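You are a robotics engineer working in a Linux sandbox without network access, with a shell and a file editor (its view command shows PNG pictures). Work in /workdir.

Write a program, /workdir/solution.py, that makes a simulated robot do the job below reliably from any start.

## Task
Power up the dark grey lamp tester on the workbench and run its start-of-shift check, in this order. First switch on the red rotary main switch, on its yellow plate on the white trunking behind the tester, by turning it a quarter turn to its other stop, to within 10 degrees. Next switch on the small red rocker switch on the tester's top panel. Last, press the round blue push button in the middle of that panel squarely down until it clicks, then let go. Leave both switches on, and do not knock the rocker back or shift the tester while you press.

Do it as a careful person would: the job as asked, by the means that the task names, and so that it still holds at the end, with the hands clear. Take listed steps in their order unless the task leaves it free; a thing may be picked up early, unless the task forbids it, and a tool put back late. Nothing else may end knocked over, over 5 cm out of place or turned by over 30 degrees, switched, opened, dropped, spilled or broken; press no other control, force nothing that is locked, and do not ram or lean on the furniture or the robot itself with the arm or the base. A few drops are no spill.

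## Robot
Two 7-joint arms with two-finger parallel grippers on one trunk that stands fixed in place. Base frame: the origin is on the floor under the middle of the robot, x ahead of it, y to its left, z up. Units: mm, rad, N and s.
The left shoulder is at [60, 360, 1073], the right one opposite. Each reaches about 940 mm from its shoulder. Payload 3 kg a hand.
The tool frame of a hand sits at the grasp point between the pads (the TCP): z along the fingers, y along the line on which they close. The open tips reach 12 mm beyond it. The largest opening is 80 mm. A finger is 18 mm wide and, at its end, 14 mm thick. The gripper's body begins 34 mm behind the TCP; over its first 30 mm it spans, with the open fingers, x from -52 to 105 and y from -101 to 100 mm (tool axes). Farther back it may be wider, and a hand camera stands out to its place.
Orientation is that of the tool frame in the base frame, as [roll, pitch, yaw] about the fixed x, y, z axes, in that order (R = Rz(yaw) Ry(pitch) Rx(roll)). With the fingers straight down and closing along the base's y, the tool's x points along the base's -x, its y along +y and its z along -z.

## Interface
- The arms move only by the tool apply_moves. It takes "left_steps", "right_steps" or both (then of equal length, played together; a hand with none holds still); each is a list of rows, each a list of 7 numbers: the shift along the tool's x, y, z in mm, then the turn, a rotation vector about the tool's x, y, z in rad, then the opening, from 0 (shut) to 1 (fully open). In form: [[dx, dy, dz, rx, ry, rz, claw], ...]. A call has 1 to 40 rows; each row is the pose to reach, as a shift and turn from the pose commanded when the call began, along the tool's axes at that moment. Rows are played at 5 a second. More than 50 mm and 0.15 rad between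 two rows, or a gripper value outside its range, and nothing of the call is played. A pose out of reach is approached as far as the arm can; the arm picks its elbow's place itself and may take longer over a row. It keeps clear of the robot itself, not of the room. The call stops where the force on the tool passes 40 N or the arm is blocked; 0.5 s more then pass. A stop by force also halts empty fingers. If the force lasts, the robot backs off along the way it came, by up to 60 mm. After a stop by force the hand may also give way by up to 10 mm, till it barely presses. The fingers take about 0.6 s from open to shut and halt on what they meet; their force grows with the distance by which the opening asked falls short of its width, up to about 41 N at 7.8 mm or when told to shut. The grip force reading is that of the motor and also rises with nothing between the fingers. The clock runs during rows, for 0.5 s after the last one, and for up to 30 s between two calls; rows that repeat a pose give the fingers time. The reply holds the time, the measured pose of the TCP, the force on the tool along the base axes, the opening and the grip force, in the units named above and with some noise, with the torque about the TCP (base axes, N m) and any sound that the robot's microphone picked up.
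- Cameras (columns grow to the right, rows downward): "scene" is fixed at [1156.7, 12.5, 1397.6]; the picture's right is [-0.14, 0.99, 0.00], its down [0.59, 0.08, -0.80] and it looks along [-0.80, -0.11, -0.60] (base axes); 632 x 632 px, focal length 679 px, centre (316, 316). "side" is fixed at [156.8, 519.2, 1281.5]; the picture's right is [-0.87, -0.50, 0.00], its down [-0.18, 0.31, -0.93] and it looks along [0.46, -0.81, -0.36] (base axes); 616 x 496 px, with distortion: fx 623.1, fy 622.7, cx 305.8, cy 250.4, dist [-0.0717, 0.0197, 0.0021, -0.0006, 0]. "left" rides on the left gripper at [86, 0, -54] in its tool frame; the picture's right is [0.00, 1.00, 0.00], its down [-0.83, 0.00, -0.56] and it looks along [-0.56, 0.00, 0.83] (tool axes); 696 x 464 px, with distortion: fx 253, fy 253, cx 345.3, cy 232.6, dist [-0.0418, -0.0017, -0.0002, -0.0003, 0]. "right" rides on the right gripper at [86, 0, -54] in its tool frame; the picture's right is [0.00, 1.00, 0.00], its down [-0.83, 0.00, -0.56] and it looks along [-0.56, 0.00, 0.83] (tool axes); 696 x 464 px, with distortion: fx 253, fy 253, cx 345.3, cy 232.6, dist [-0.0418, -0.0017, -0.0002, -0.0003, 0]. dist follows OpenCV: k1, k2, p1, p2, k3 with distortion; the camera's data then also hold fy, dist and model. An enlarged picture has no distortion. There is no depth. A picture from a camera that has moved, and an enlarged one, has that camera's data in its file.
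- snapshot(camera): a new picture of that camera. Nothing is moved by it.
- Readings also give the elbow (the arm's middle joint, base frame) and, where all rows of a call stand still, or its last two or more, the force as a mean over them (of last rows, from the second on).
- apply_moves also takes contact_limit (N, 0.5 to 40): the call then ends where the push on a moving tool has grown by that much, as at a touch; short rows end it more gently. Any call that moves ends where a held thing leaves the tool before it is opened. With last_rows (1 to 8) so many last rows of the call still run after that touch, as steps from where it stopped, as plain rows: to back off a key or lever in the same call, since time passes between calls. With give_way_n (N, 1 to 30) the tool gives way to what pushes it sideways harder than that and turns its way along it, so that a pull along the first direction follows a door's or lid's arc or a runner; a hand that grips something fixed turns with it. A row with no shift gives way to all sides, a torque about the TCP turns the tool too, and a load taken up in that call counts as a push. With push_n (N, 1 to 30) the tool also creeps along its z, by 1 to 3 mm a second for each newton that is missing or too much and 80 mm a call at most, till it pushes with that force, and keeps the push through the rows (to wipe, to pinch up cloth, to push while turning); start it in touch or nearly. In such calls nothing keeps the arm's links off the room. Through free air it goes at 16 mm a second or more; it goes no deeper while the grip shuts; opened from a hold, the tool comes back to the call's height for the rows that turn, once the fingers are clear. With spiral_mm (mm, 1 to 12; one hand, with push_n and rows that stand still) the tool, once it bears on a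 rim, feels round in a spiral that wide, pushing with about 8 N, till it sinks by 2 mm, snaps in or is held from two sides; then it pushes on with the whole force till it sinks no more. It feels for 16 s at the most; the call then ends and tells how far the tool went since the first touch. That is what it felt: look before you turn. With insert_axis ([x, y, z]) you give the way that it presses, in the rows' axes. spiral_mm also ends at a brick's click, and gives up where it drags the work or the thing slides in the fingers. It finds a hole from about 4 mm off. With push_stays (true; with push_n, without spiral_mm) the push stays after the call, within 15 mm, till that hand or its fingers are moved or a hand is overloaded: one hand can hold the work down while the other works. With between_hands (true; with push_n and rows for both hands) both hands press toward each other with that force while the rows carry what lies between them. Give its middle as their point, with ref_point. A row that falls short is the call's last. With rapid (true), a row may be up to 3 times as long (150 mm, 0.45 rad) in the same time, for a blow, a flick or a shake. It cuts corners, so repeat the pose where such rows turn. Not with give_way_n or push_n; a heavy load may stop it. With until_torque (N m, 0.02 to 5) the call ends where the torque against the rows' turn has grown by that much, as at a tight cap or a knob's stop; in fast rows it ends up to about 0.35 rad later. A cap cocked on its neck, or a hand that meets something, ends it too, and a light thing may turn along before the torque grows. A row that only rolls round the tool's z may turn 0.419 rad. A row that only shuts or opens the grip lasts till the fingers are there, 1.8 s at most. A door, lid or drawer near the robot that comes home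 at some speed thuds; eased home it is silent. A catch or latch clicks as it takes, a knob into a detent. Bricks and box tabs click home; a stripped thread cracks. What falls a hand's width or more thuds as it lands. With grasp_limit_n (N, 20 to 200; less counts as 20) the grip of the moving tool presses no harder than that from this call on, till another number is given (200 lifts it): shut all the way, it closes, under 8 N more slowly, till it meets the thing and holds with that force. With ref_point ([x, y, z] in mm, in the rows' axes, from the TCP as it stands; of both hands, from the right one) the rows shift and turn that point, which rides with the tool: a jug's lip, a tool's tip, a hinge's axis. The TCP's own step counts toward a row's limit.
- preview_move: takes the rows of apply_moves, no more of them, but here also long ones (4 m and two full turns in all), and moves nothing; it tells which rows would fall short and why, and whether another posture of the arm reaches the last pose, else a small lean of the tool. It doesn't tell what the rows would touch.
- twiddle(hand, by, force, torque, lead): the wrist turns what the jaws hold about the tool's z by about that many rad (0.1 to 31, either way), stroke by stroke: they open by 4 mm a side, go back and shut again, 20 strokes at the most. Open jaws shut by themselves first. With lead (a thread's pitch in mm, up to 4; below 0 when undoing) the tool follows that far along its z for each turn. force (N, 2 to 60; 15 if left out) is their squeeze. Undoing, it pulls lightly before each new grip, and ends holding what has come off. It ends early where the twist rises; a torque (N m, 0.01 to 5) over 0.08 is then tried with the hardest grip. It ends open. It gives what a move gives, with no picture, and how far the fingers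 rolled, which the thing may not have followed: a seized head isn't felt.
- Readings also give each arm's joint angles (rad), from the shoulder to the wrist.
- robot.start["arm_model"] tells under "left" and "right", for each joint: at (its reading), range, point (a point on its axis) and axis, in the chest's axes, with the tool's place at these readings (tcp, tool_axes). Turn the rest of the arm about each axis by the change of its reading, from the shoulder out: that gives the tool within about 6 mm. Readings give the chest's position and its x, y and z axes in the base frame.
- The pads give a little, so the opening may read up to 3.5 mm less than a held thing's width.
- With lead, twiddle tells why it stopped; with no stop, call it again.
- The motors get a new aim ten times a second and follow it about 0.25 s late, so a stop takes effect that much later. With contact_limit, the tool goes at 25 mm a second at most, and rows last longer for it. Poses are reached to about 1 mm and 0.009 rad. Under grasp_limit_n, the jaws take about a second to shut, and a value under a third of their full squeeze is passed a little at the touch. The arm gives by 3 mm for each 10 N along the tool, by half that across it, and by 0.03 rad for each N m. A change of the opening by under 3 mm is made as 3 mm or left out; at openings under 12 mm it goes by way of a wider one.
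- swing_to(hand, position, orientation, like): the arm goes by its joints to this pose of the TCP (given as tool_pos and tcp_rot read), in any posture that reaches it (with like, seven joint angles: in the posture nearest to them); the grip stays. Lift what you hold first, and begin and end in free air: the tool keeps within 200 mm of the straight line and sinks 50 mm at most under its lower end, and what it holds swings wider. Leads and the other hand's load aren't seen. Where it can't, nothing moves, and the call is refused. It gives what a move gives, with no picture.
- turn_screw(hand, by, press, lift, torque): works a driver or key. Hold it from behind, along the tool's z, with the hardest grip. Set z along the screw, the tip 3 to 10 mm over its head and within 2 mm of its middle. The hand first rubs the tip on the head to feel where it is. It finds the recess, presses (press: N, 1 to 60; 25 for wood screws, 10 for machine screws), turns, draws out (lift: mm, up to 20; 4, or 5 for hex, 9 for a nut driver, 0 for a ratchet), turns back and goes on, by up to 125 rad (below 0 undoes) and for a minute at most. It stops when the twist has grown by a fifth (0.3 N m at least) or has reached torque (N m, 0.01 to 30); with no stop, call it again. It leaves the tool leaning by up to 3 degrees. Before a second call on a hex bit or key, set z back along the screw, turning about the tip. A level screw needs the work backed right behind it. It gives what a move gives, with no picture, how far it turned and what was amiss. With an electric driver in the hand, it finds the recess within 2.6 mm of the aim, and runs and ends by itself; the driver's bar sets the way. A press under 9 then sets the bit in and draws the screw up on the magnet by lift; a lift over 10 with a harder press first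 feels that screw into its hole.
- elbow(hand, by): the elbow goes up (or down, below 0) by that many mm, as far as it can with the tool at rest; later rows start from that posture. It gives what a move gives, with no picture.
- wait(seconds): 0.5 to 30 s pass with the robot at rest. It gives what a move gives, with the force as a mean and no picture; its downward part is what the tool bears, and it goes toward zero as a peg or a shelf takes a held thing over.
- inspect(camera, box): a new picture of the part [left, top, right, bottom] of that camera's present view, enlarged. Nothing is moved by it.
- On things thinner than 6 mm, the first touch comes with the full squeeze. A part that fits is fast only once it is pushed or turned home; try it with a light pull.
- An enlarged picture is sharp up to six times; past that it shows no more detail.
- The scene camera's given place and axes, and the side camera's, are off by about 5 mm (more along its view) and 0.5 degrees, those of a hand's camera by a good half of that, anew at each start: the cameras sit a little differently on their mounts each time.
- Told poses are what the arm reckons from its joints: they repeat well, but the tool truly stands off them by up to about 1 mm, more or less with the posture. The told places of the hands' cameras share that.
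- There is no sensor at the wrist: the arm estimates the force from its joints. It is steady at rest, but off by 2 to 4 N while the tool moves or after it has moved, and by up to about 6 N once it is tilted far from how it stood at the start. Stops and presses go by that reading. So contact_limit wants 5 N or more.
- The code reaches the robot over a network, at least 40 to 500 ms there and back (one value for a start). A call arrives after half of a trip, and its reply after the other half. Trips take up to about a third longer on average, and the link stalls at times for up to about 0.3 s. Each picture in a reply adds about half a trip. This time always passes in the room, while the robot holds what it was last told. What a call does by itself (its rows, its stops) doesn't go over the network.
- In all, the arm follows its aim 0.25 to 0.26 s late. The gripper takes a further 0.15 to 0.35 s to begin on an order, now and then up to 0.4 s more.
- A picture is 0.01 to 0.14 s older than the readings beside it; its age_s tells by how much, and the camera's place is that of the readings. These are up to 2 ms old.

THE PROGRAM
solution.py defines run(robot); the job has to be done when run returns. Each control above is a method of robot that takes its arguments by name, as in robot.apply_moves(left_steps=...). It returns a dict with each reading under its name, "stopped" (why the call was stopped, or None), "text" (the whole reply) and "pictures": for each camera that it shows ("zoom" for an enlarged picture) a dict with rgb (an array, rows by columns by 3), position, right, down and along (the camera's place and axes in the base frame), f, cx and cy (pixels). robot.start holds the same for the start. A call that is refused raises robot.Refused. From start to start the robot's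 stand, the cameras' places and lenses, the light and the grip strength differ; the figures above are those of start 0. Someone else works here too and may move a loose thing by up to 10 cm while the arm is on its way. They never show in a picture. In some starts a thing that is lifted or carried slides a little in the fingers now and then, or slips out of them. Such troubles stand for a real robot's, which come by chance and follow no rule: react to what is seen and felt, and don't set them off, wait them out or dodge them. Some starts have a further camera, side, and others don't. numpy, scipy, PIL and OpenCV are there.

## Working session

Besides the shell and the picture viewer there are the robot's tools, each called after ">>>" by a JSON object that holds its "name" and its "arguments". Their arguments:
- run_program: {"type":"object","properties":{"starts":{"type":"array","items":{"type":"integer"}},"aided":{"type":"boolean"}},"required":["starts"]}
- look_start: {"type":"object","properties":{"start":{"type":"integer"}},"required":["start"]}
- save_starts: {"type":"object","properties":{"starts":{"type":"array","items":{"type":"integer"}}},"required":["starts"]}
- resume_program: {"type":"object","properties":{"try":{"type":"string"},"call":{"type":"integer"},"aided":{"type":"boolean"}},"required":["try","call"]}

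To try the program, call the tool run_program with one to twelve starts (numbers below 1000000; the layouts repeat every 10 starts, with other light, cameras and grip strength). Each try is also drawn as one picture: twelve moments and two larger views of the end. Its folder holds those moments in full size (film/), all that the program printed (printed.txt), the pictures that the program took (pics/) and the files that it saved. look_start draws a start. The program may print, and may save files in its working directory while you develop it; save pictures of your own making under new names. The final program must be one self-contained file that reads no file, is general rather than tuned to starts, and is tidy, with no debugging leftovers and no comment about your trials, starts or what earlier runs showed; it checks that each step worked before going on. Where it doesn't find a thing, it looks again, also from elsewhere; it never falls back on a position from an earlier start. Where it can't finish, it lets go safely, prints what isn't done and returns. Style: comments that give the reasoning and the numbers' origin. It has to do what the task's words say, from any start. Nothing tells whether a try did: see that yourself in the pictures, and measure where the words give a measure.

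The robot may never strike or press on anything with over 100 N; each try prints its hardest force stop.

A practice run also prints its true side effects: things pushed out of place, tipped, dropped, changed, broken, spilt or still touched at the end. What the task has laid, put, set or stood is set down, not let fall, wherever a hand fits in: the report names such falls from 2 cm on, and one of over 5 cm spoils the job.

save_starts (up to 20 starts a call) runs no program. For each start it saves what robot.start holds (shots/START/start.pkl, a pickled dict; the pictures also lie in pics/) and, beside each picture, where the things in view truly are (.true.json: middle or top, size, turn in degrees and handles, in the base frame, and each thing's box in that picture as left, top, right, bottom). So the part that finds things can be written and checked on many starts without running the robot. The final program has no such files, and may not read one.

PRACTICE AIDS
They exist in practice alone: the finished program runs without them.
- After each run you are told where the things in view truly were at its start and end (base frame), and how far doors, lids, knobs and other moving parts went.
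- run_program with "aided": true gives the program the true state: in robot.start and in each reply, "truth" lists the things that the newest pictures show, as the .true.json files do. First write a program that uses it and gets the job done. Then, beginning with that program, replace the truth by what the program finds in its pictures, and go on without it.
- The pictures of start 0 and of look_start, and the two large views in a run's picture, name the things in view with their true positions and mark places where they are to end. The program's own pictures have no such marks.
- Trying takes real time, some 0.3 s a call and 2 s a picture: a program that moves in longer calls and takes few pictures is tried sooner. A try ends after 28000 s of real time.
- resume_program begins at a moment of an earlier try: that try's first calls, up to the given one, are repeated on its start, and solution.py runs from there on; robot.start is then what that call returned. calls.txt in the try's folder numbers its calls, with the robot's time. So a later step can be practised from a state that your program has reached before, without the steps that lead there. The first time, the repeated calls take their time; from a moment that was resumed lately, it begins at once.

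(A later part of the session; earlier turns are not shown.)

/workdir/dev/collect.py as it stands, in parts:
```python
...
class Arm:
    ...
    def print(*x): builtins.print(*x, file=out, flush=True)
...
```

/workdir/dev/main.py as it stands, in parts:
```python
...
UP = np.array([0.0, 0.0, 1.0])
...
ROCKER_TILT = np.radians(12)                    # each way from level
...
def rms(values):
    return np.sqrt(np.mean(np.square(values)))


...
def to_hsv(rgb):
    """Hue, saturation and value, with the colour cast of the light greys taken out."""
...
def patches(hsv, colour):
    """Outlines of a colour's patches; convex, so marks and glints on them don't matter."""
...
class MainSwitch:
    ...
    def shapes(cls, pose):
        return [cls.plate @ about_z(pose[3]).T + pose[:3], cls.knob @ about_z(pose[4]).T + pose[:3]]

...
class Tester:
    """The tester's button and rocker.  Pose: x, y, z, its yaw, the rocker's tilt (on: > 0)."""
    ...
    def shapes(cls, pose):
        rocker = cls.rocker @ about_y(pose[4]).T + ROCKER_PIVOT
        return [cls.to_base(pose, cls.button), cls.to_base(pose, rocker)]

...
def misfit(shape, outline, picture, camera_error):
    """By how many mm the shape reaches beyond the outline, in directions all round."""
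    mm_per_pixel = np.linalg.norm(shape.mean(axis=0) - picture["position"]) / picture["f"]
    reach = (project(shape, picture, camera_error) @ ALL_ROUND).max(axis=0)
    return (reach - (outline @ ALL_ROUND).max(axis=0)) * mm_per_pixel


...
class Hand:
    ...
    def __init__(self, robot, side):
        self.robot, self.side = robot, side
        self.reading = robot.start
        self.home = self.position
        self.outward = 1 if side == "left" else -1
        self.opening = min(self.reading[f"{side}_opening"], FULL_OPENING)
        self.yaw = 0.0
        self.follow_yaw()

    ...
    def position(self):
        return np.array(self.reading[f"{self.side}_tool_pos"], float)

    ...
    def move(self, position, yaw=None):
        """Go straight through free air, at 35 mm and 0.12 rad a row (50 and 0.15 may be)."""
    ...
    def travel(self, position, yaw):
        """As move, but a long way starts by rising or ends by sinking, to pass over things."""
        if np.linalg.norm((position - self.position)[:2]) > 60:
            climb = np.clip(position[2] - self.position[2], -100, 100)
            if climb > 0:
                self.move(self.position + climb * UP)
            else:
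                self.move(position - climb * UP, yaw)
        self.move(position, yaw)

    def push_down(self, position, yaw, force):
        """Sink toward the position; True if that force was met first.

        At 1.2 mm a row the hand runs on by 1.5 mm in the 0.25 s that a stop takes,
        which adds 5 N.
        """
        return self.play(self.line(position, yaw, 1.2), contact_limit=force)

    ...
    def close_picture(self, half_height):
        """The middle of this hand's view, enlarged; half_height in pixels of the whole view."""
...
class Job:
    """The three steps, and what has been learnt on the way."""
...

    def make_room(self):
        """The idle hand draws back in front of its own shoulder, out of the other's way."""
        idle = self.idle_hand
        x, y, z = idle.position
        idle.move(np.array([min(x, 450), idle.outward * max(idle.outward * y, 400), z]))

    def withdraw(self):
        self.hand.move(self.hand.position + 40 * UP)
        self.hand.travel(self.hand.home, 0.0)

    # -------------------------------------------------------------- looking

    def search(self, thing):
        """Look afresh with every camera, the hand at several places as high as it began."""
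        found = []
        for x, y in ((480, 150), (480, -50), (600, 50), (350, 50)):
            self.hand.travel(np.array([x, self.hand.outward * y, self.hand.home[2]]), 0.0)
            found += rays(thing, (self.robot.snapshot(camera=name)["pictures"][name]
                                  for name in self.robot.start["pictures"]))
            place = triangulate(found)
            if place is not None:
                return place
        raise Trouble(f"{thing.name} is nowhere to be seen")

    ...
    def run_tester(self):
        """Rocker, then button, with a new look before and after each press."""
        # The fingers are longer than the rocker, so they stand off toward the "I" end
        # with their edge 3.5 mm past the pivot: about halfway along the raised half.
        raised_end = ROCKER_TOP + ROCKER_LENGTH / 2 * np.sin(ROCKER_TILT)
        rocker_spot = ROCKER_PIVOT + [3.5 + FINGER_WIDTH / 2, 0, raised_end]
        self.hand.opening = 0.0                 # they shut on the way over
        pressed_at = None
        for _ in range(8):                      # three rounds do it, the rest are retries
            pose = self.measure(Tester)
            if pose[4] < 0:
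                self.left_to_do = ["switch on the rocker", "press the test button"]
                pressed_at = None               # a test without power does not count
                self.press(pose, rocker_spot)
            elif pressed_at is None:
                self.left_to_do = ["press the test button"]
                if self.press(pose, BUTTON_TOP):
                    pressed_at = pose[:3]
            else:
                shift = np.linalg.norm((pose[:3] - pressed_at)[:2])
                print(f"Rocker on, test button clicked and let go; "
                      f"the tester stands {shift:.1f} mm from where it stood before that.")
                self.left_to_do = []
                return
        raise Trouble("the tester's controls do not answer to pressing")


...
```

```bash
cd /workdir; python3 - <<'EOF'
p='dev/main.py'
s=open(p).read()
old='''            if pose[4] < 0:
'''
new='''            # In doubt the rocker counts as off: a second press on "I" does no harm.
            if pose[4] < ROCKER_TILT / 4:
'''
assert old in s
s=s.replace(old,new)
open(p,'w').write(s)
EOF
cat > dev/tail_stats.py <<'EOF'


# ---- development statistics
_recognise, _fit = recognise, fit
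_S = open("stats.txt", "w")


def recognise(thing, picture, near, camera_error):
    seen = _recognise(thing, picture, near, camera_error)
    worst = None if seen is None else _fit(thing, [(picture, seen[1])], seen[0], camera_error)[2]
    print("rec", thing.__name__, worst, file=_S, flush=True)
    return seen


def fit(thing, views, pose, camera_error, calibrate=False):
    r = _fit(thing, views, pose, camera_error, calibrate)
    if len(views) > 1:
        print("fit", thing.__name__, r[2], file=_S, flush=True)
    return r


_still = Job.tester_still_at


def _still2(self, pose):
    picture = self.hand.close_picture(130)
    hsv = to_hsv(picture["rgb"])
    print("still", *[min([rms(misfit(shape, o, picture, self.camera_error)) for o in patches(hsv, c)], default=99)
                    for shape, c in zip(Tester.shapes(pose), ("blue", "red"))], file=_S, flush=True)
    return _still(self, pose)


Job.tester_still_at = _still2
EOF
cat dev/main.py dev/tail_log.py dev/tail_stats.py > solution.py; sed -n 1,40p dev/eval_vis.py
```

```text
import sys; sys.path.insert(0,'.')
from solution import *
import pickle, glob, json, time, os
np.set_printoptions(precision=2,suppress=True,linewidth=200)
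if 'coarse' in sys.argv:
  E=[];N=[]
  for d in sorted(glob.glob('shots/*'),key=lambda s:int(s[6:])):
    s=pickle.load(open(d+'/start.pkl','rb')); T={}
    for f in glob.glob(d+'/pics/*.true.json'):
        for t in json.load(open(f))['things']: T[t['name']]=t
    out=[]
    for thing,P in ((MainSwitch,T['red main switch']['pivot']),(Tester,np.array(T['blue test button']['handles'][0])-BUTTON_TOP)):
        R={c:rays(thing,[p]) for c,p in s['pictures'].items()}
        pt=triangulate(sum(R.values(),[]))
        cnt=[len(R.get(c,[])) for c in ('scene','side','left','right')]
        ratio=[np.linalg.norm(np.array(P)-r[0])/r[2] for r in sum(R.values(),[])]
        E.append(pt-P if pt is not None else np.full(3,999)); N+=ratio
        if cnt!=[1]*4 or np.abs(E[-1]).max()>10: out.append((thing.name,cnt,E[-1]))
    if out and '-v' in sys.argv: print(d,out)
  print(np.abs(E).max(0),np.std(E,0),min(N),max(N))
if 'fine' in sys.argv:
  for f in sorted(glob.glob('runs/00[56]*/log.pkl')):
    L=pickle.load(open(f,'rb')); T=L[0]['truth']; t0=time.time()
    K=np.array(T['red main switch']['pivot']); B=np.array(T['blue test button']['handles'][0])-BUTTON_TOP
    views=[]
    for v in L[:3]:
        pose,o=recognise(MainSwitch,v['pic'],K+[8,-8,5],np.zeros(6)); views.append((v['pic'],o))
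    pose,cam,w=fit(MainSwitch,views,pose,np.zeros(6),True)
    print(f[5:16],'K',pose[:3]-K,np.degrees([wrap(pose[3],np.pi/2),wrap(pose[4],np.pi)]),round(w,2),'cam',cam/CAMERA_SPREAD, round(time.time()-t0,1))
    dz=pose[2]-K[2]; cam[:3]-=camera_axes(L[0]['pic'])@UP*dz
    print('   bar on',[round(float(np.degrees(wrap(recognise(MainSwitch,v['pic'],K,cam)[0][4]+np.radians(v['truth']['red main switch']['now']),np.pi))),1) for v in L[3:5]], end=' ')
    for v in L[5:]:
        p,o=recognise(Tester,v['pic'],B+[8,-8,5],cam); _,_,w=fit(Tester,[(v['pic'],o)],p,cam)
        print(np.r_[p[:3]-B-[*(pose[:2]-K[:2]),0],np.degrees(p[3:])].round(1),round(w,2),end='')
    print()
```

>>> {"name": "save_starts", "arguments": {"starts": [40,41,42,43,44,45,46,47,48,49,50,51,52,53,54,55,56,57,58,59]}}

```text
shots/40: start.pkl, pics/000_scene.true.json, pics/000_right.true.json, pics/000_left.true.json, pics/000_side.true.json
shots/41: start.pkl, pics/000_scene.true.json, pics/000_right.true.json, pics/000_left.true.json, pics/000_side.true.json
shots/42: start.pkl, pics/000_scene.true.json, pics/000_right.true.json, pics/000_left.true.json, pics/000_side.true.json
shots/43: start.pkl, pics/000_scene.true.json, pics/000_right.true.json, pics/000_left.true.json, pics/000_side.true.json
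shots/44: start.pkl, pics/000_scene.true.json, pics/000_right.true.json, pics/000_left.true.json, pics/000_side.true.json
shots/45: start.pkl, pics/000_scene.true.json, pics/000_right.true.json, pics/000_left.true.json, pics/000_side.true.json
shots/46: start.pkl, pics/000_scene.true.json, pics/000_right.true.json, pics/000_left.true.json, pics/000_side.true.json
shots/47: start.pkl, pics/000_scene.true.json, pics/000_right.true.json, pics/000_left.true.json, pics/000_side.true.json
shots/48: start.pkl, pics/000_scene.true.json, pics/000_right.true.json, pics/000_left.true.json, pics/000_side.true.json
shots/49: start.pkl, pics/000_scene.true.json, pics/000_right.true.json, pics/000_left.true.json, pics/000_side.true.json
shots/50: start.pkl, pics/000_scene.true.json, pics/000_right.true.json, pics/000_left.true.json, pics/000_side.true.json
shots/51: start.pkl, pics/000_scene.true.json, pics/000_right.true.json, pics/000_left.true.json, pics/000_side.true.json
shots/52: start.pkl, pics/000_scene.true.json, pics/000_right.true.json, pics/000_left.true.json, pics/000_side.true.json
shots/53: start.pkl, pics/000_scene.true.json, pics/000_right.true.json, pics/000_left.true.json, pics/000_side.true.json
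shots/54: start.pkl, pics/000_scene.true.json, pics/000_right.true.json, pics/000_left.true.json, pics/000_side.true.json
shots/55: start.pkl, pics/000_scene.true.json, pics/000_right.true.json, pics/000_left.true.json, pics/000_side.true.json
shots/56: start.pkl, pics/000_scene.true.json, pics/000_right.true.json, pics/000_left.true.json, pics/000_side.true.json
shots/57: start.pkl, pics/000_scene.true.json, pics/000_right.true.json, pics/000_left.true.json, pics/000_side.true.json
shots/58: start.pkl, pics/000_scene.true.json, pics/000_right.true.json, pics/000_left.true.json, pics/000_side.true.json
shots/59: start.pkl, pics/000_scene.true.json, pics/000_right.true.json, pics/000_left.true.json, pics/000_side.true.json
```

>>> {"name": "save_starts", "arguments": {"starts": [60,61,62,63,64,65,66,67,68,69,70,71,72,73,74,75,76,77,78,79]}}

```text
shots/60: start.pkl, pics/000_scene.true.json, pics/000_right.true.json, pics/000_left.true.json, pics/000_side.true.json
shots/61: start.pkl, pics/000_scene.true.json, pics/000_right.true.json, pics/000_left.true.json, pics/000_side.true.json
shots/62: start.pkl, pics/000_scene.true.json, pics/000_right.true.json, pics/000_left.true.json, pics/000_side.true.json
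shots/63: start.pkl, pics/000_scene.true.json, pics/000_right.true.json, pics/000_left.true.json, pics/000_side.true.json
shots/64: start.pkl, pics/000_scene.true.json, pics/000_right.true.json, pics/000_left.true.json, pics/000_side.true.json
shots/65: start.pkl, pics/000_scene.true.json, pics/000_right.true.json, pics/000_left.true.json, pics/000_side.true.json
shots/66: start.pkl, pics/000_scene.true.json, pics/000_right.true.json, pics/000_left.true.json, pics/000_side.true.json
shots/67: start.pkl, pics/000_scene.true.json, pics/000_right.true.json, pics/000_left.true.json, pics/000_side.true.json
shots/68: start.pkl, pics/000_scene.true.json, pics/000_right.true.json, pics/000_left.true.json, pics/000_side.true.json
shots/69: start.pkl, pics/000_scene.true.json, pics/000_right.true.json, pics/000_left.true.json, pics/000_side.true.json
shots/70: start.pkl, pics/000_scene.true.json, pics/000_right.true.json, pics/000_left.true.json, pics/000_side.true.json
shots/71: start.pkl, pics/000_scene.true.json, pics/000_right.true.json, pics/000_left.true.json, pics/000_side.true.json
shots/72: start.pkl, pics/000_scene.true.json, pics/000_right.true.json, pics/000_left.true.json, pics/000_side.true.json
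shots/73: start.pkl, pics/000_scene.true.json, pics/000_right.true.json, pics/000_left.true.json, pics/000_side.true.json
shots/74: start.pkl, pics/000_scene.true.json, pics/000_right.true.json, pics/000_left.true.json, pics/000_side.true.json
shots/75: start.pkl, pics/000_scene.true.json, pics/000_right.true.json, pics/000_left.true.json, pics/000_side.true.json
shots/76: start.pkl, pics/000_scene.true.json, pics/000_right.true.json, pics/000_left.true.json, pics/000_side.true.json
shots/77: start.pkl, pics/000_scene.true.json, pics/000_right.true.json, pics/000_left.true.json, pics/000_side.true.json
shots/78: start.pkl, pics/000_scene.true.json, pics/000_right.true.json, pics/000_left.true.json, pics/000_side.true.json
shots/79: start.pkl, pics/000_scene.true.json, pics/000_right.true.json, pics/000_left.true.json, pics/000_side.true.json
```

>>> {"name": "save_starts", "arguments": {"starts": [80,81,82,83,84,85,86,87,88,89,90,91,92,93,94,95,96,97,98,99]}}

```text
shots/80: start.pkl, pics/000_scene.true.json, pics/000_right.true.json, pics/000_left.true.json, pics/000_side.true.json
shots/81: start.pkl, pics/000_scene.true.json, pics/000_right.true.json, pics/000_left.true.json, pics/000_side.true.json
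shots/82: start.pkl, pics/000_scene.true.json, pics/000_right.true.json, pics/000_left.true.json, pics/000_side.true.json
shots/83: start.pkl, pics/000_scene.true.json, pics/000_right.true.json, pics/000_left.true.json, pics/000_side.true.json
shots/84: start.pkl, pics/000_scene.true.json, pics/000_right.true.json, pics/000_left.true.json, pics/000_side.true.json
shots/85: start.pkl, pics/000_scene.true.json, pics/000_right.true.json, pics/000_left.true.json, pics/000_side.true.json
shots/86: start.pkl, pics/000_scene.true.json, pics/000_right.true.json, pics/000_left.true.json, pics/000_side.true.json
shots/87: start.pkl, pics/000_scene.true.json, pics/000_right.true.json, pics/000_left.true.json, pics/000_side.true.json
shots/88: start.pkl, pics/000_scene.true.json, pics/000_right.true.json, pics/000_left.true.json, pics/000_side.true.json
shots/89: start.pkl, pics/000_scene.true.json, pics/000_right.true.json, pics/000_left.true.json, pics/000_side.true.json
shots/90: start.pkl, pics/000_scene.true.json, pics/000_right.true.json, pics/000_left.true.json, pics/000_side.true.json
shots/91: start.pkl, pics/000_scene.true.json, pics/000_right.true.json, pics/000_left.true.json, pics/000_side.true.json
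shots/92: start.pkl, pics/000_scene.true.json, pics/000_right.true.json, pics/000_left.true.json, pics/000_side.true.json
shots/93: start.pkl, pics/000_scene.true.json, pics/000_right.true.json, pics/000_left.true.json, pics/000_side.true.json
shots/94: start.pkl, pics/000_scene.true.json, pics/000_right.true.json, pics/000_left.true.json, pics/000_side.true.json
shots/95: start.pkl, pics/000_scene.true.json, pics/000_right.true.json, pics/000_left.true.json, pics/000_side.true.json
shots/96: start.pkl, pics/000_scene.true.json, pics/000_right.true.json, pics/000_left.true.json, pics/000_side.true.json
shots/97: start.pkl, pics/000_scene.true.json, pics/000_right.true.json, pics/000_left.true.json, pics/000_side.true.json
shots/98: start.pkl, pics/000_scene.true.json, pics/000_right.true.json, pics/000_left.true.json, pics/000_side.true.json
shots/99: start.pkl, pics/000_scene.true.json, pics/000_right.true.json, pics/000_left.true.json, pics/000_side.true.json
```

```bash
cd /workdir; sed -i "s/^from solution import \*/sys.path.insert(0,'dev'); from main import */" dev/eval_vis.py; python3 dev/eval_vis.py coarse -v | awk 'NR>0' | cut -c1-200 | tail -70 | grep -v "^shots/[0-3]\?[0-9] " | cut -c1-170
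```

```text
shots/40 [('the main switch', [1, 1, 0, 1], array([-3.21, -3.6 ,  0.1 ])), ('the tester', [1, 1, 0, 1], array([-4.41, -3.65, -7.04]))]
shots/41 [('the main switch', [1, 0, 1, 1], array([ 1.6 , -2.38,  0.45]))]
shots/42 [('the main switch', [1, 0, 1, 1], array([-0.9 , -4.08,  2.45]))]
shots/43 [('the main switch', [1, 0, 1, 1], array([ 3.01, -1.31,  0.55])), ('the tester', [1, 2, 1, 1], array([-0.36, -1.69, -5.03]))]
shots/46 [('the tester', [1, 2, 1, 1], array([  1.2 ,  -8.35, -14.11]))]
shots/48 [('the tester', [1, 2, 1, 1], array([ 0.12, -3.63, -5.96]))]
shots/49 [('the main switch', [1, 0, 1, 1], array([-5.55, -3.75,  8.42])), ('the tester', [1, 3, 1, 1], array([-3.2 , -3.17, -3.65]))]
shots/50 [('the main switch', [1, 0, 1, 1], array([-7.08, -2.67,  6.79]))]
shots/51 [('the main switch', [1, 0, 1, 1], array([-0.23, -4.66,  0.73])), ('the tester', [1, 3, 1, 1], array([-0.69, -2.33, -6.44]))]
shots/52 [('the main switch', [1, 0, 1, 1], array([-1.98,  0.  ,  1.21])), ('the tester', [1, 3, 1, 1], array([-1.08, -0.02, -5.91]))]
shots/54 [('the main switch', [1, 0, 1, 1], array([-2.21, -1.39,  3.32])), ('the tester', [1, 2, 1, 1], array([-1.64, -0.67, -4.25]))]
shots/55 [('the main switch', [1, 0, 1, 1], array([-3.  , -4.56,  2.77]))]
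shots/56 [('the main switch', [1, 0, 1, 1], array([ 4.84,  4.5 , -0.51])), ('the tester', [1, 2, 1, 1], array([ 2.32,  5.14, -8.4 ]))]
shots/57 [('the main switch', [1, 0, 1, 1], array([-1.88,  0.62, -2.27])), ('the tester', [1, 2, 1, 1], array([-2.78,  0.08, -7.95]))]
shots/60 [('the main switch', [1, 0, 1, 1], array([ 1.04,  0.13, -2.77])), ('the tester', [1, 3, 1, 1], array([-1.47,  0.62, -8.16]))]
shots/61 [('the tester', [1, 2, 1, 1], array([-3.09,  0.56, -3.63]))]
shots/62 [('the main switch', [1, 0, 1, 1], array([-4.11, -0.86, 10.16])), ('the tester', [1, 2, 1, 1], array([-1.2 ,  0.93, -0.35]))]
shots/65 [('the main switch', [1, 1, 1, 1], array([-5.71, -0.88, 11.34]))]
shots/68 [('the tester', [1, 2, 1, 1], array([-1.27, -0.34, -3.18]))]
shots/69 [('the tester', [1, 0, 1, 0], array([-2.25, -0.48, -2.59]))]
shots/70 [('the tester', [1, 2, 1, 1], array([-2.29, -2.73, -7.29]))]
shots/71 [('the tester', [1, 2, 1, 1], array([-3.  , -2.01, -5.61]))]
shots/72 [('the main switch', [1, 0, 1, 1], array([-3.67,  2.3 ,  3.33]))]
shots/73 [('the tester', [1, 0, 1, 1], array([-5.2 , -3.44, -0.17]))]
shots/74 [('the main switch', [1, 0, 1, 1], array([3.04, 3.03, 3.37])), ('the tester', [1, 1, 1, 2], array([ 0.7 ,  2.53, -5.24]))]
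shots/75 [('the tester', [1, 2, 1, 1], array([ 0.64, -0.33, -3.42]))]
shots/78 [('the tester', [1, 2, 1, 1], array([-0.93, -0.79, -7.25]))]
shots/79 [('the main switch', [1, 1, 0, 1], array([2.78, 0.33, 4.71])), ('the tester', [1, 0, 0, 1], array([ 4.51, -0.1 , -5.21]))]
shots/80 [('the main switch', [1, 0, 1, 1], array([-6.65, -1.57,  7.68])), ('the tester', [1, 2, 1, 1], array([-4.21, -0.43, -1.89]))]
shots/81 [('the main switch', [1, 0, 1, 1], array([ 2.26, -1.35, -3.23])), ('the tester', [1, 4, 1, 1], array([ 1.76, -1.67, -2.85]))]
shots/82 [('the tester', [1, 2, 1, 1], array([ 0.34,  2.34, -4.65]))]
shots/83 [('the main switch', [1, 0, 1, 1], array([-5.8 , -4.29,  7.59]))]
shots/87 [('the main switch', [1, 0, 1, 1], array([-3.28, -0.02,  4.54])), ('the tester', [1, 3, 1, 1], array([-1.39, -0.31, -6.42]))]
shots/89 [('the main switch', [1, 1, 0, 1], array([-2.51,  0.93,  6.12])), ('the tester', [1, 1, 0, 1], array([-3.84,  1.51, -2.37]))]
shots/92 [('the main switch', [1, 0, 1, 1], array([-2.28,  0.04, -2.22])), ('the tester', [1, 0, 1, 1], array([-3.05, -0.98, -9.59]))]
shots/94 [('the tester', [1, 2, 1, 3], array([-0.64, -0.25, -4.54]))]
[ 7.73  8.35 14.11] [2.56 2.48 5.22] 0.5451150104540831 8.128722141510751
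```

```bash
cd /workdir; python3 - <<'EOF'
from PIL import Image, ImageDraw
import json
W=Image.new('RGB',(1392,928))
for k,(s,c) in enumerate([(40,'left'),(79,'left'),(89,'left'),(69,'right')]):
    im=Image.open(f'shots/{s}/pics/000_{c}.png').convert('RGB'); d=ImageDraw.Draw(im)
    for t in json.load(open(f'shots/{s}/pics/000_{c}.true.json'))['things']:
        if t['name'] in('red main switch','lamp tester'):
            b=t['box']; d.rectangle([b[0]-6,b[1]-6,b[2]+6,b[3]+6],outline='white')
    d.text((5,5),f'{s} {c}')
    W.paste(im,((k%2)*696,(k//2)*464))
W.save('/tmp/v.png')
EOF
```

```text
(no output)
```

View /tmp/v.png

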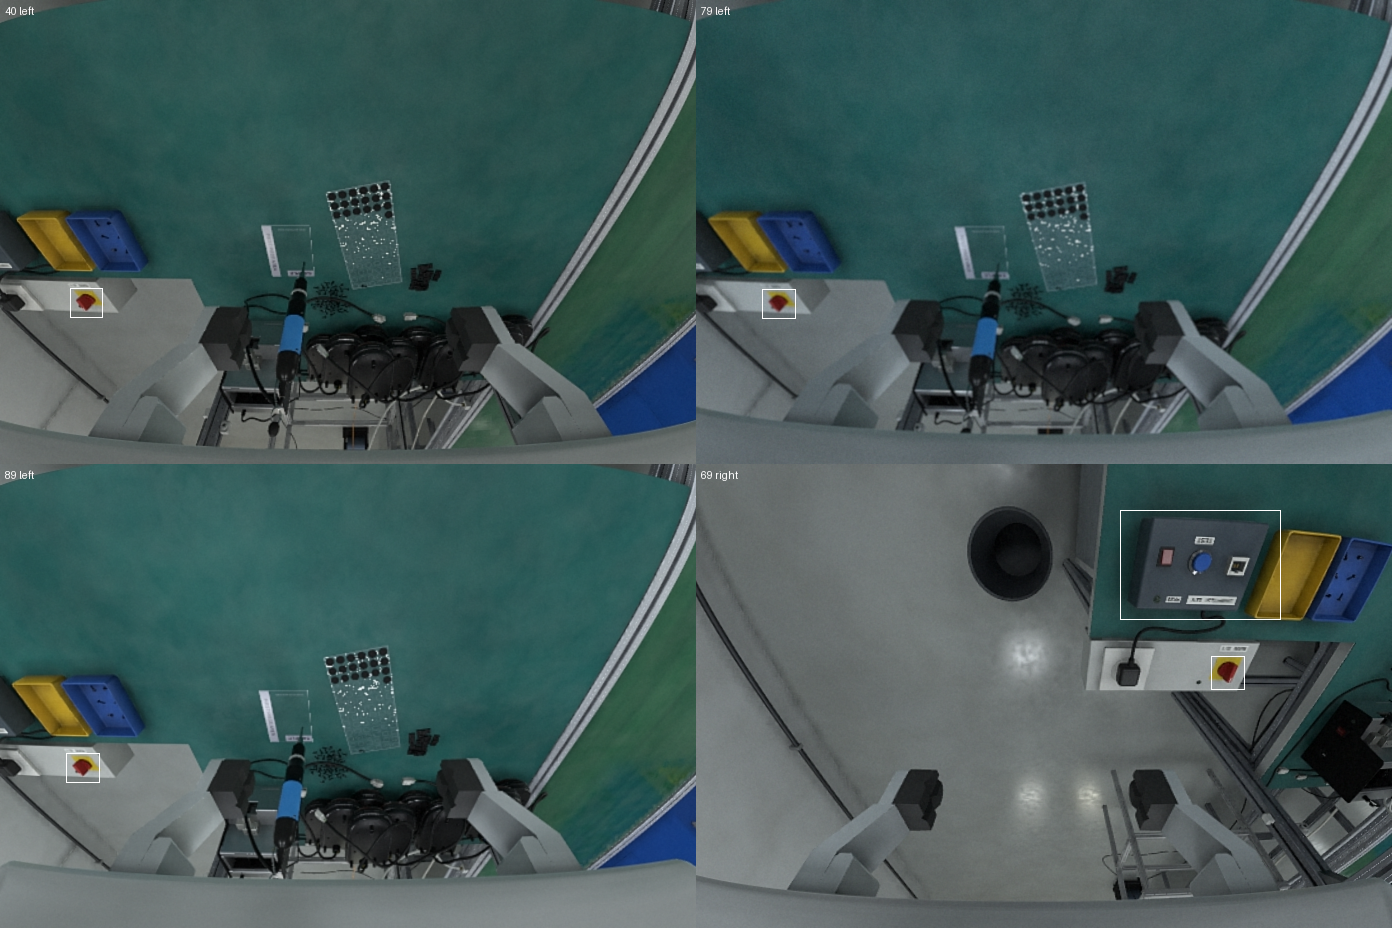

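```bash
cd /workdir; python3 - <<'EOF'
import pickle,numpy as np,json,glob
L=[];R=[]
for s in range(100):
    d=pickle.load(open(f'shots/{s}/start.pkl','rb'))
    L.append([s,*d['left_tool_pos'],np.degrees(d['left_tcp_rot'][2])%360]); R.append([s,*d['right_tool_pos'],np.degrees(d['right_tcp_rot'][2])%360])
L=np.array(L);R=np.array(R)
np.set_printoptions(precision=0,suppress=True,linewidth=200)
print(L.min(0),L.max(0)); print(R.min(0),R.max(0))
print(L[np.argsort(-L[:,2])][:14]); print(L[np.argsort(L[:,2])][:4]); print(R[np.argsort(-R[:,2])][:5])
seen={}
for s in (0,40,79,89,3,6,9,10):
  for f in glob.glob(f'shots/{s}/pics/*.true.json'):
    for t in json.load(open(f))['things']:
        if 'size' in t and t['foot_top_z'][1]>830: seen[t['name']]=(t['centre'],t['size'],t['foot_top_z'])
for k,v in seen.items(): print(k,v)
EOF
python3 -c "
from PIL import Image
W=Image.new('RGB',(1264+616,632))
W.paste(Image.open('/workdir/shots/40/pics/000_scene.png'),(0,0));W.paste(Image.open('/workdir/shots/89/pics/000_scene.png'),(632,0));W.paste(Image.open('/workdir/shots/79/pics/000_side.png'),(1264,0));W.resize((1410,474)).save('/tmp/v.png')"
```

```text
[   0.  332.   50. 1065.  180.] [  99.  678.  594. 1174.  180.]
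[   0.  419. -408. 1064.  180.] [  99.  657. -163. 1170.  180.]
[[  40.  408.  594. 1076.  180.]
 [  89.  408.  594. 1065.  180.]
 [  79.  408.  594. 1066.  180.]
 [   7.  616.  331. 1127.  180.]
 [   1.  583.  323. 1118.  180.]
 [  21.  584.  314. 1135.  180.]
 [  27.  548.  305. 1171.  180.]
 [  14.  628.  286. 1072.  180.]
 [  77.  540.  284. 1122.  180.]
 [  41.  587.  278. 1124.  180.]
 [  71.  535.  274. 1160.  180.]
 [  55.  626.  273. 1163.  180.]
 [   4.  585.  271. 1098.  180.]
 [  87.  634.  270. 1168.  180.]]
[[  63.  332.   50. 1159.  180.]
 [   9.  546.   88. 1135.  180.]
 [  86.  533.   91. 1149.  180.]
 [  96.  510.   92. 1113.  180.]]
[[   7.  536. -163. 1109.  180.]
 [  47.  541. -175. 1164.  180.]
 [  97.  520. -178. 1170.  180.]
 [  61.  617. -187. 1131.  180.]
 [   1.  586. -190. 1144.  180.]]
electric screwdriver ([633.0, 520.0, 944.0], [28.0, 27.0, 189.0], [849.0, 1039.0])
water bottle ([955.0, 316.0, 1200.0], [61.0, 61.0, 226.0], [1087.0, 1313.0])
```

View /tmp/v.png

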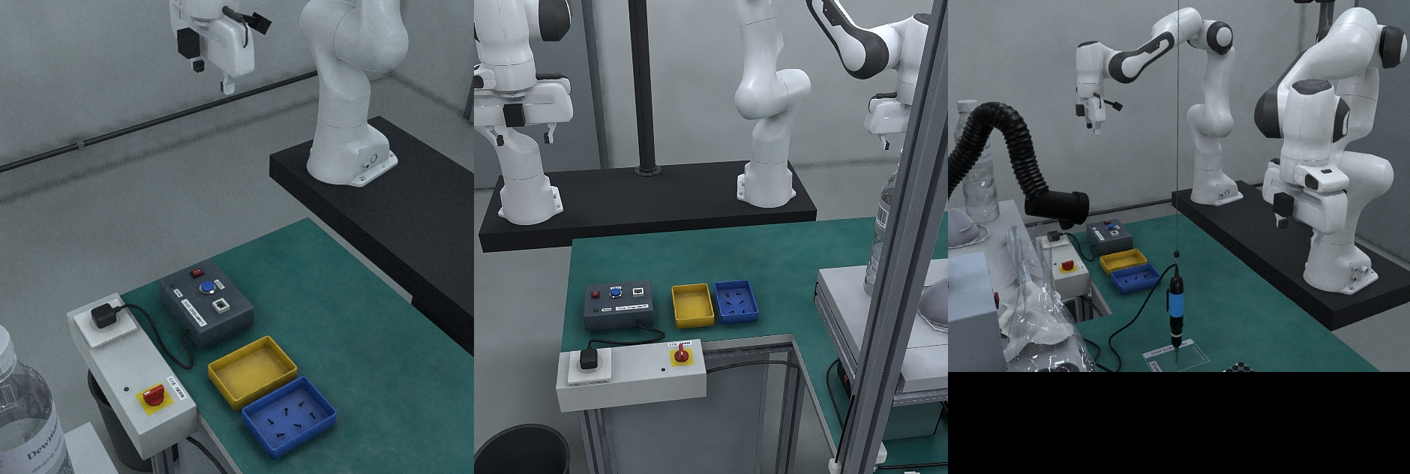

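```bash
cd /workdir; python3 - <<'EOF'
p='dev/main.py'
s=open(p).read()
def rep(old,new):
    global s
    assert s.count(old)==1,old
    s=s.replace(old,new)
rep("        self.home = self.position\n","        self.start_height = self.position[2]\n")
old=s[s.index("        if np.linalg.norm((position - self.position)[:2]) > 60:"):s.index("    def push_down")]
rep(old,'''        climb = np.clip(position[2] - self.position[2], -100, 100)
        if np.linalg.norm((position - self.position)[:2]) > 60 and abs(climb) > 10:
            if climb > 0:
                self.move(self.position + climb * UP)
            else:
                self.move(position - climb * UP, yaw)
        self.move(position, yaw)

    def hover(self, ahead, aside):
        """Go so far ahead of the robot and out to this arm's side, as high as at first."""
        self.travel(np.array([ahead, self.outward * aside, self.start_height]), 0.0)

''')
old=s[s.index("    def make_room(self):"):s.index("    # -------------------------------------------------------------- looking")]
rep(old,'''    def make_room(self):
        """The idle hand waits before its shoulder.  The other comes across close to the
        robot and only then reaches out, since tools hang over the far part of the bench."""
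        self.idle_hand.hover(450, 400)
        self.hand.hover(450, 100)

    def withdraw(self):
        self.hand.move(self.hand.position + 40 * UP)
        self.hand.hover(450, 100)

''')
rep('''        """Look afresh with every camera, the hand at several places as high as it began."""''','''        """Look afresh with every camera, the hand at several places over the bench."""''')
rep('''        for x, y in ((480, 150), (480, -50), (600, 50), (350, 50)):
            self.hand.travel(np.array([x, self.hand.outward * y, self.hand.home[2]]), 0.0)
''','''        for ahead, aside in ((450, 100), (480, -50), (600, 50), (400, 200)):
            self.hand.hover(ahead, aside)
''')
open(p,'w').write(s)
EOF
grep -n "home" dev/main.py; cat dev/main.py dev/tail_log.py dev/tail_stats.py > solution.py
cat > dev/stats.py <<'EOF'
import sys,glob,re,numpy as np
for d in sorted(glob.glob(f'runs/{sys.argv[1]}_*')):
    S=[l.split() for l in open(d+'/stats.txt')]
    f=lambda k,t:[x[2] for x in S if x[0]==k and x[1]==t]
    mx=lambda v:(round(max([float(x) for x in v if x!='None'],default=0),2),v.count('None'))
    L=open(d+'/log.txt').read()
    tilt=[float(m.split()[-1]) for m in re.findall(r'pose Tester \[.*?\] \[(.*?)\]',L)]
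    z=[float(m.split()[-1]) for m in re.findall(r'pose Tester \[(.*?)\]',L)][0]
    zk=[float(m.split()[-1]) for m in re.findall(r'pose MainSwitch \[(.*?)\]',L)][0]
    F=[float(m.split(',')[-1]) for m in re.findall(r"limit': 25.*? F \[(.*?)\]",L)]
    print(d[9:],'K',mx(f('rec','MainSwitch')),mx(f('fit','MainSwitch'))[0],'T',mx(f('rec','Tester')),mx(f('fit','Tester'))[0],'still',[(round(float(x[1]),1),round(float(x[2]),1)) for x in S if x[0]=='still'],'tilt',tilt,'z',zk,z,'F',F)
EOF
```

```text
(no output)
```

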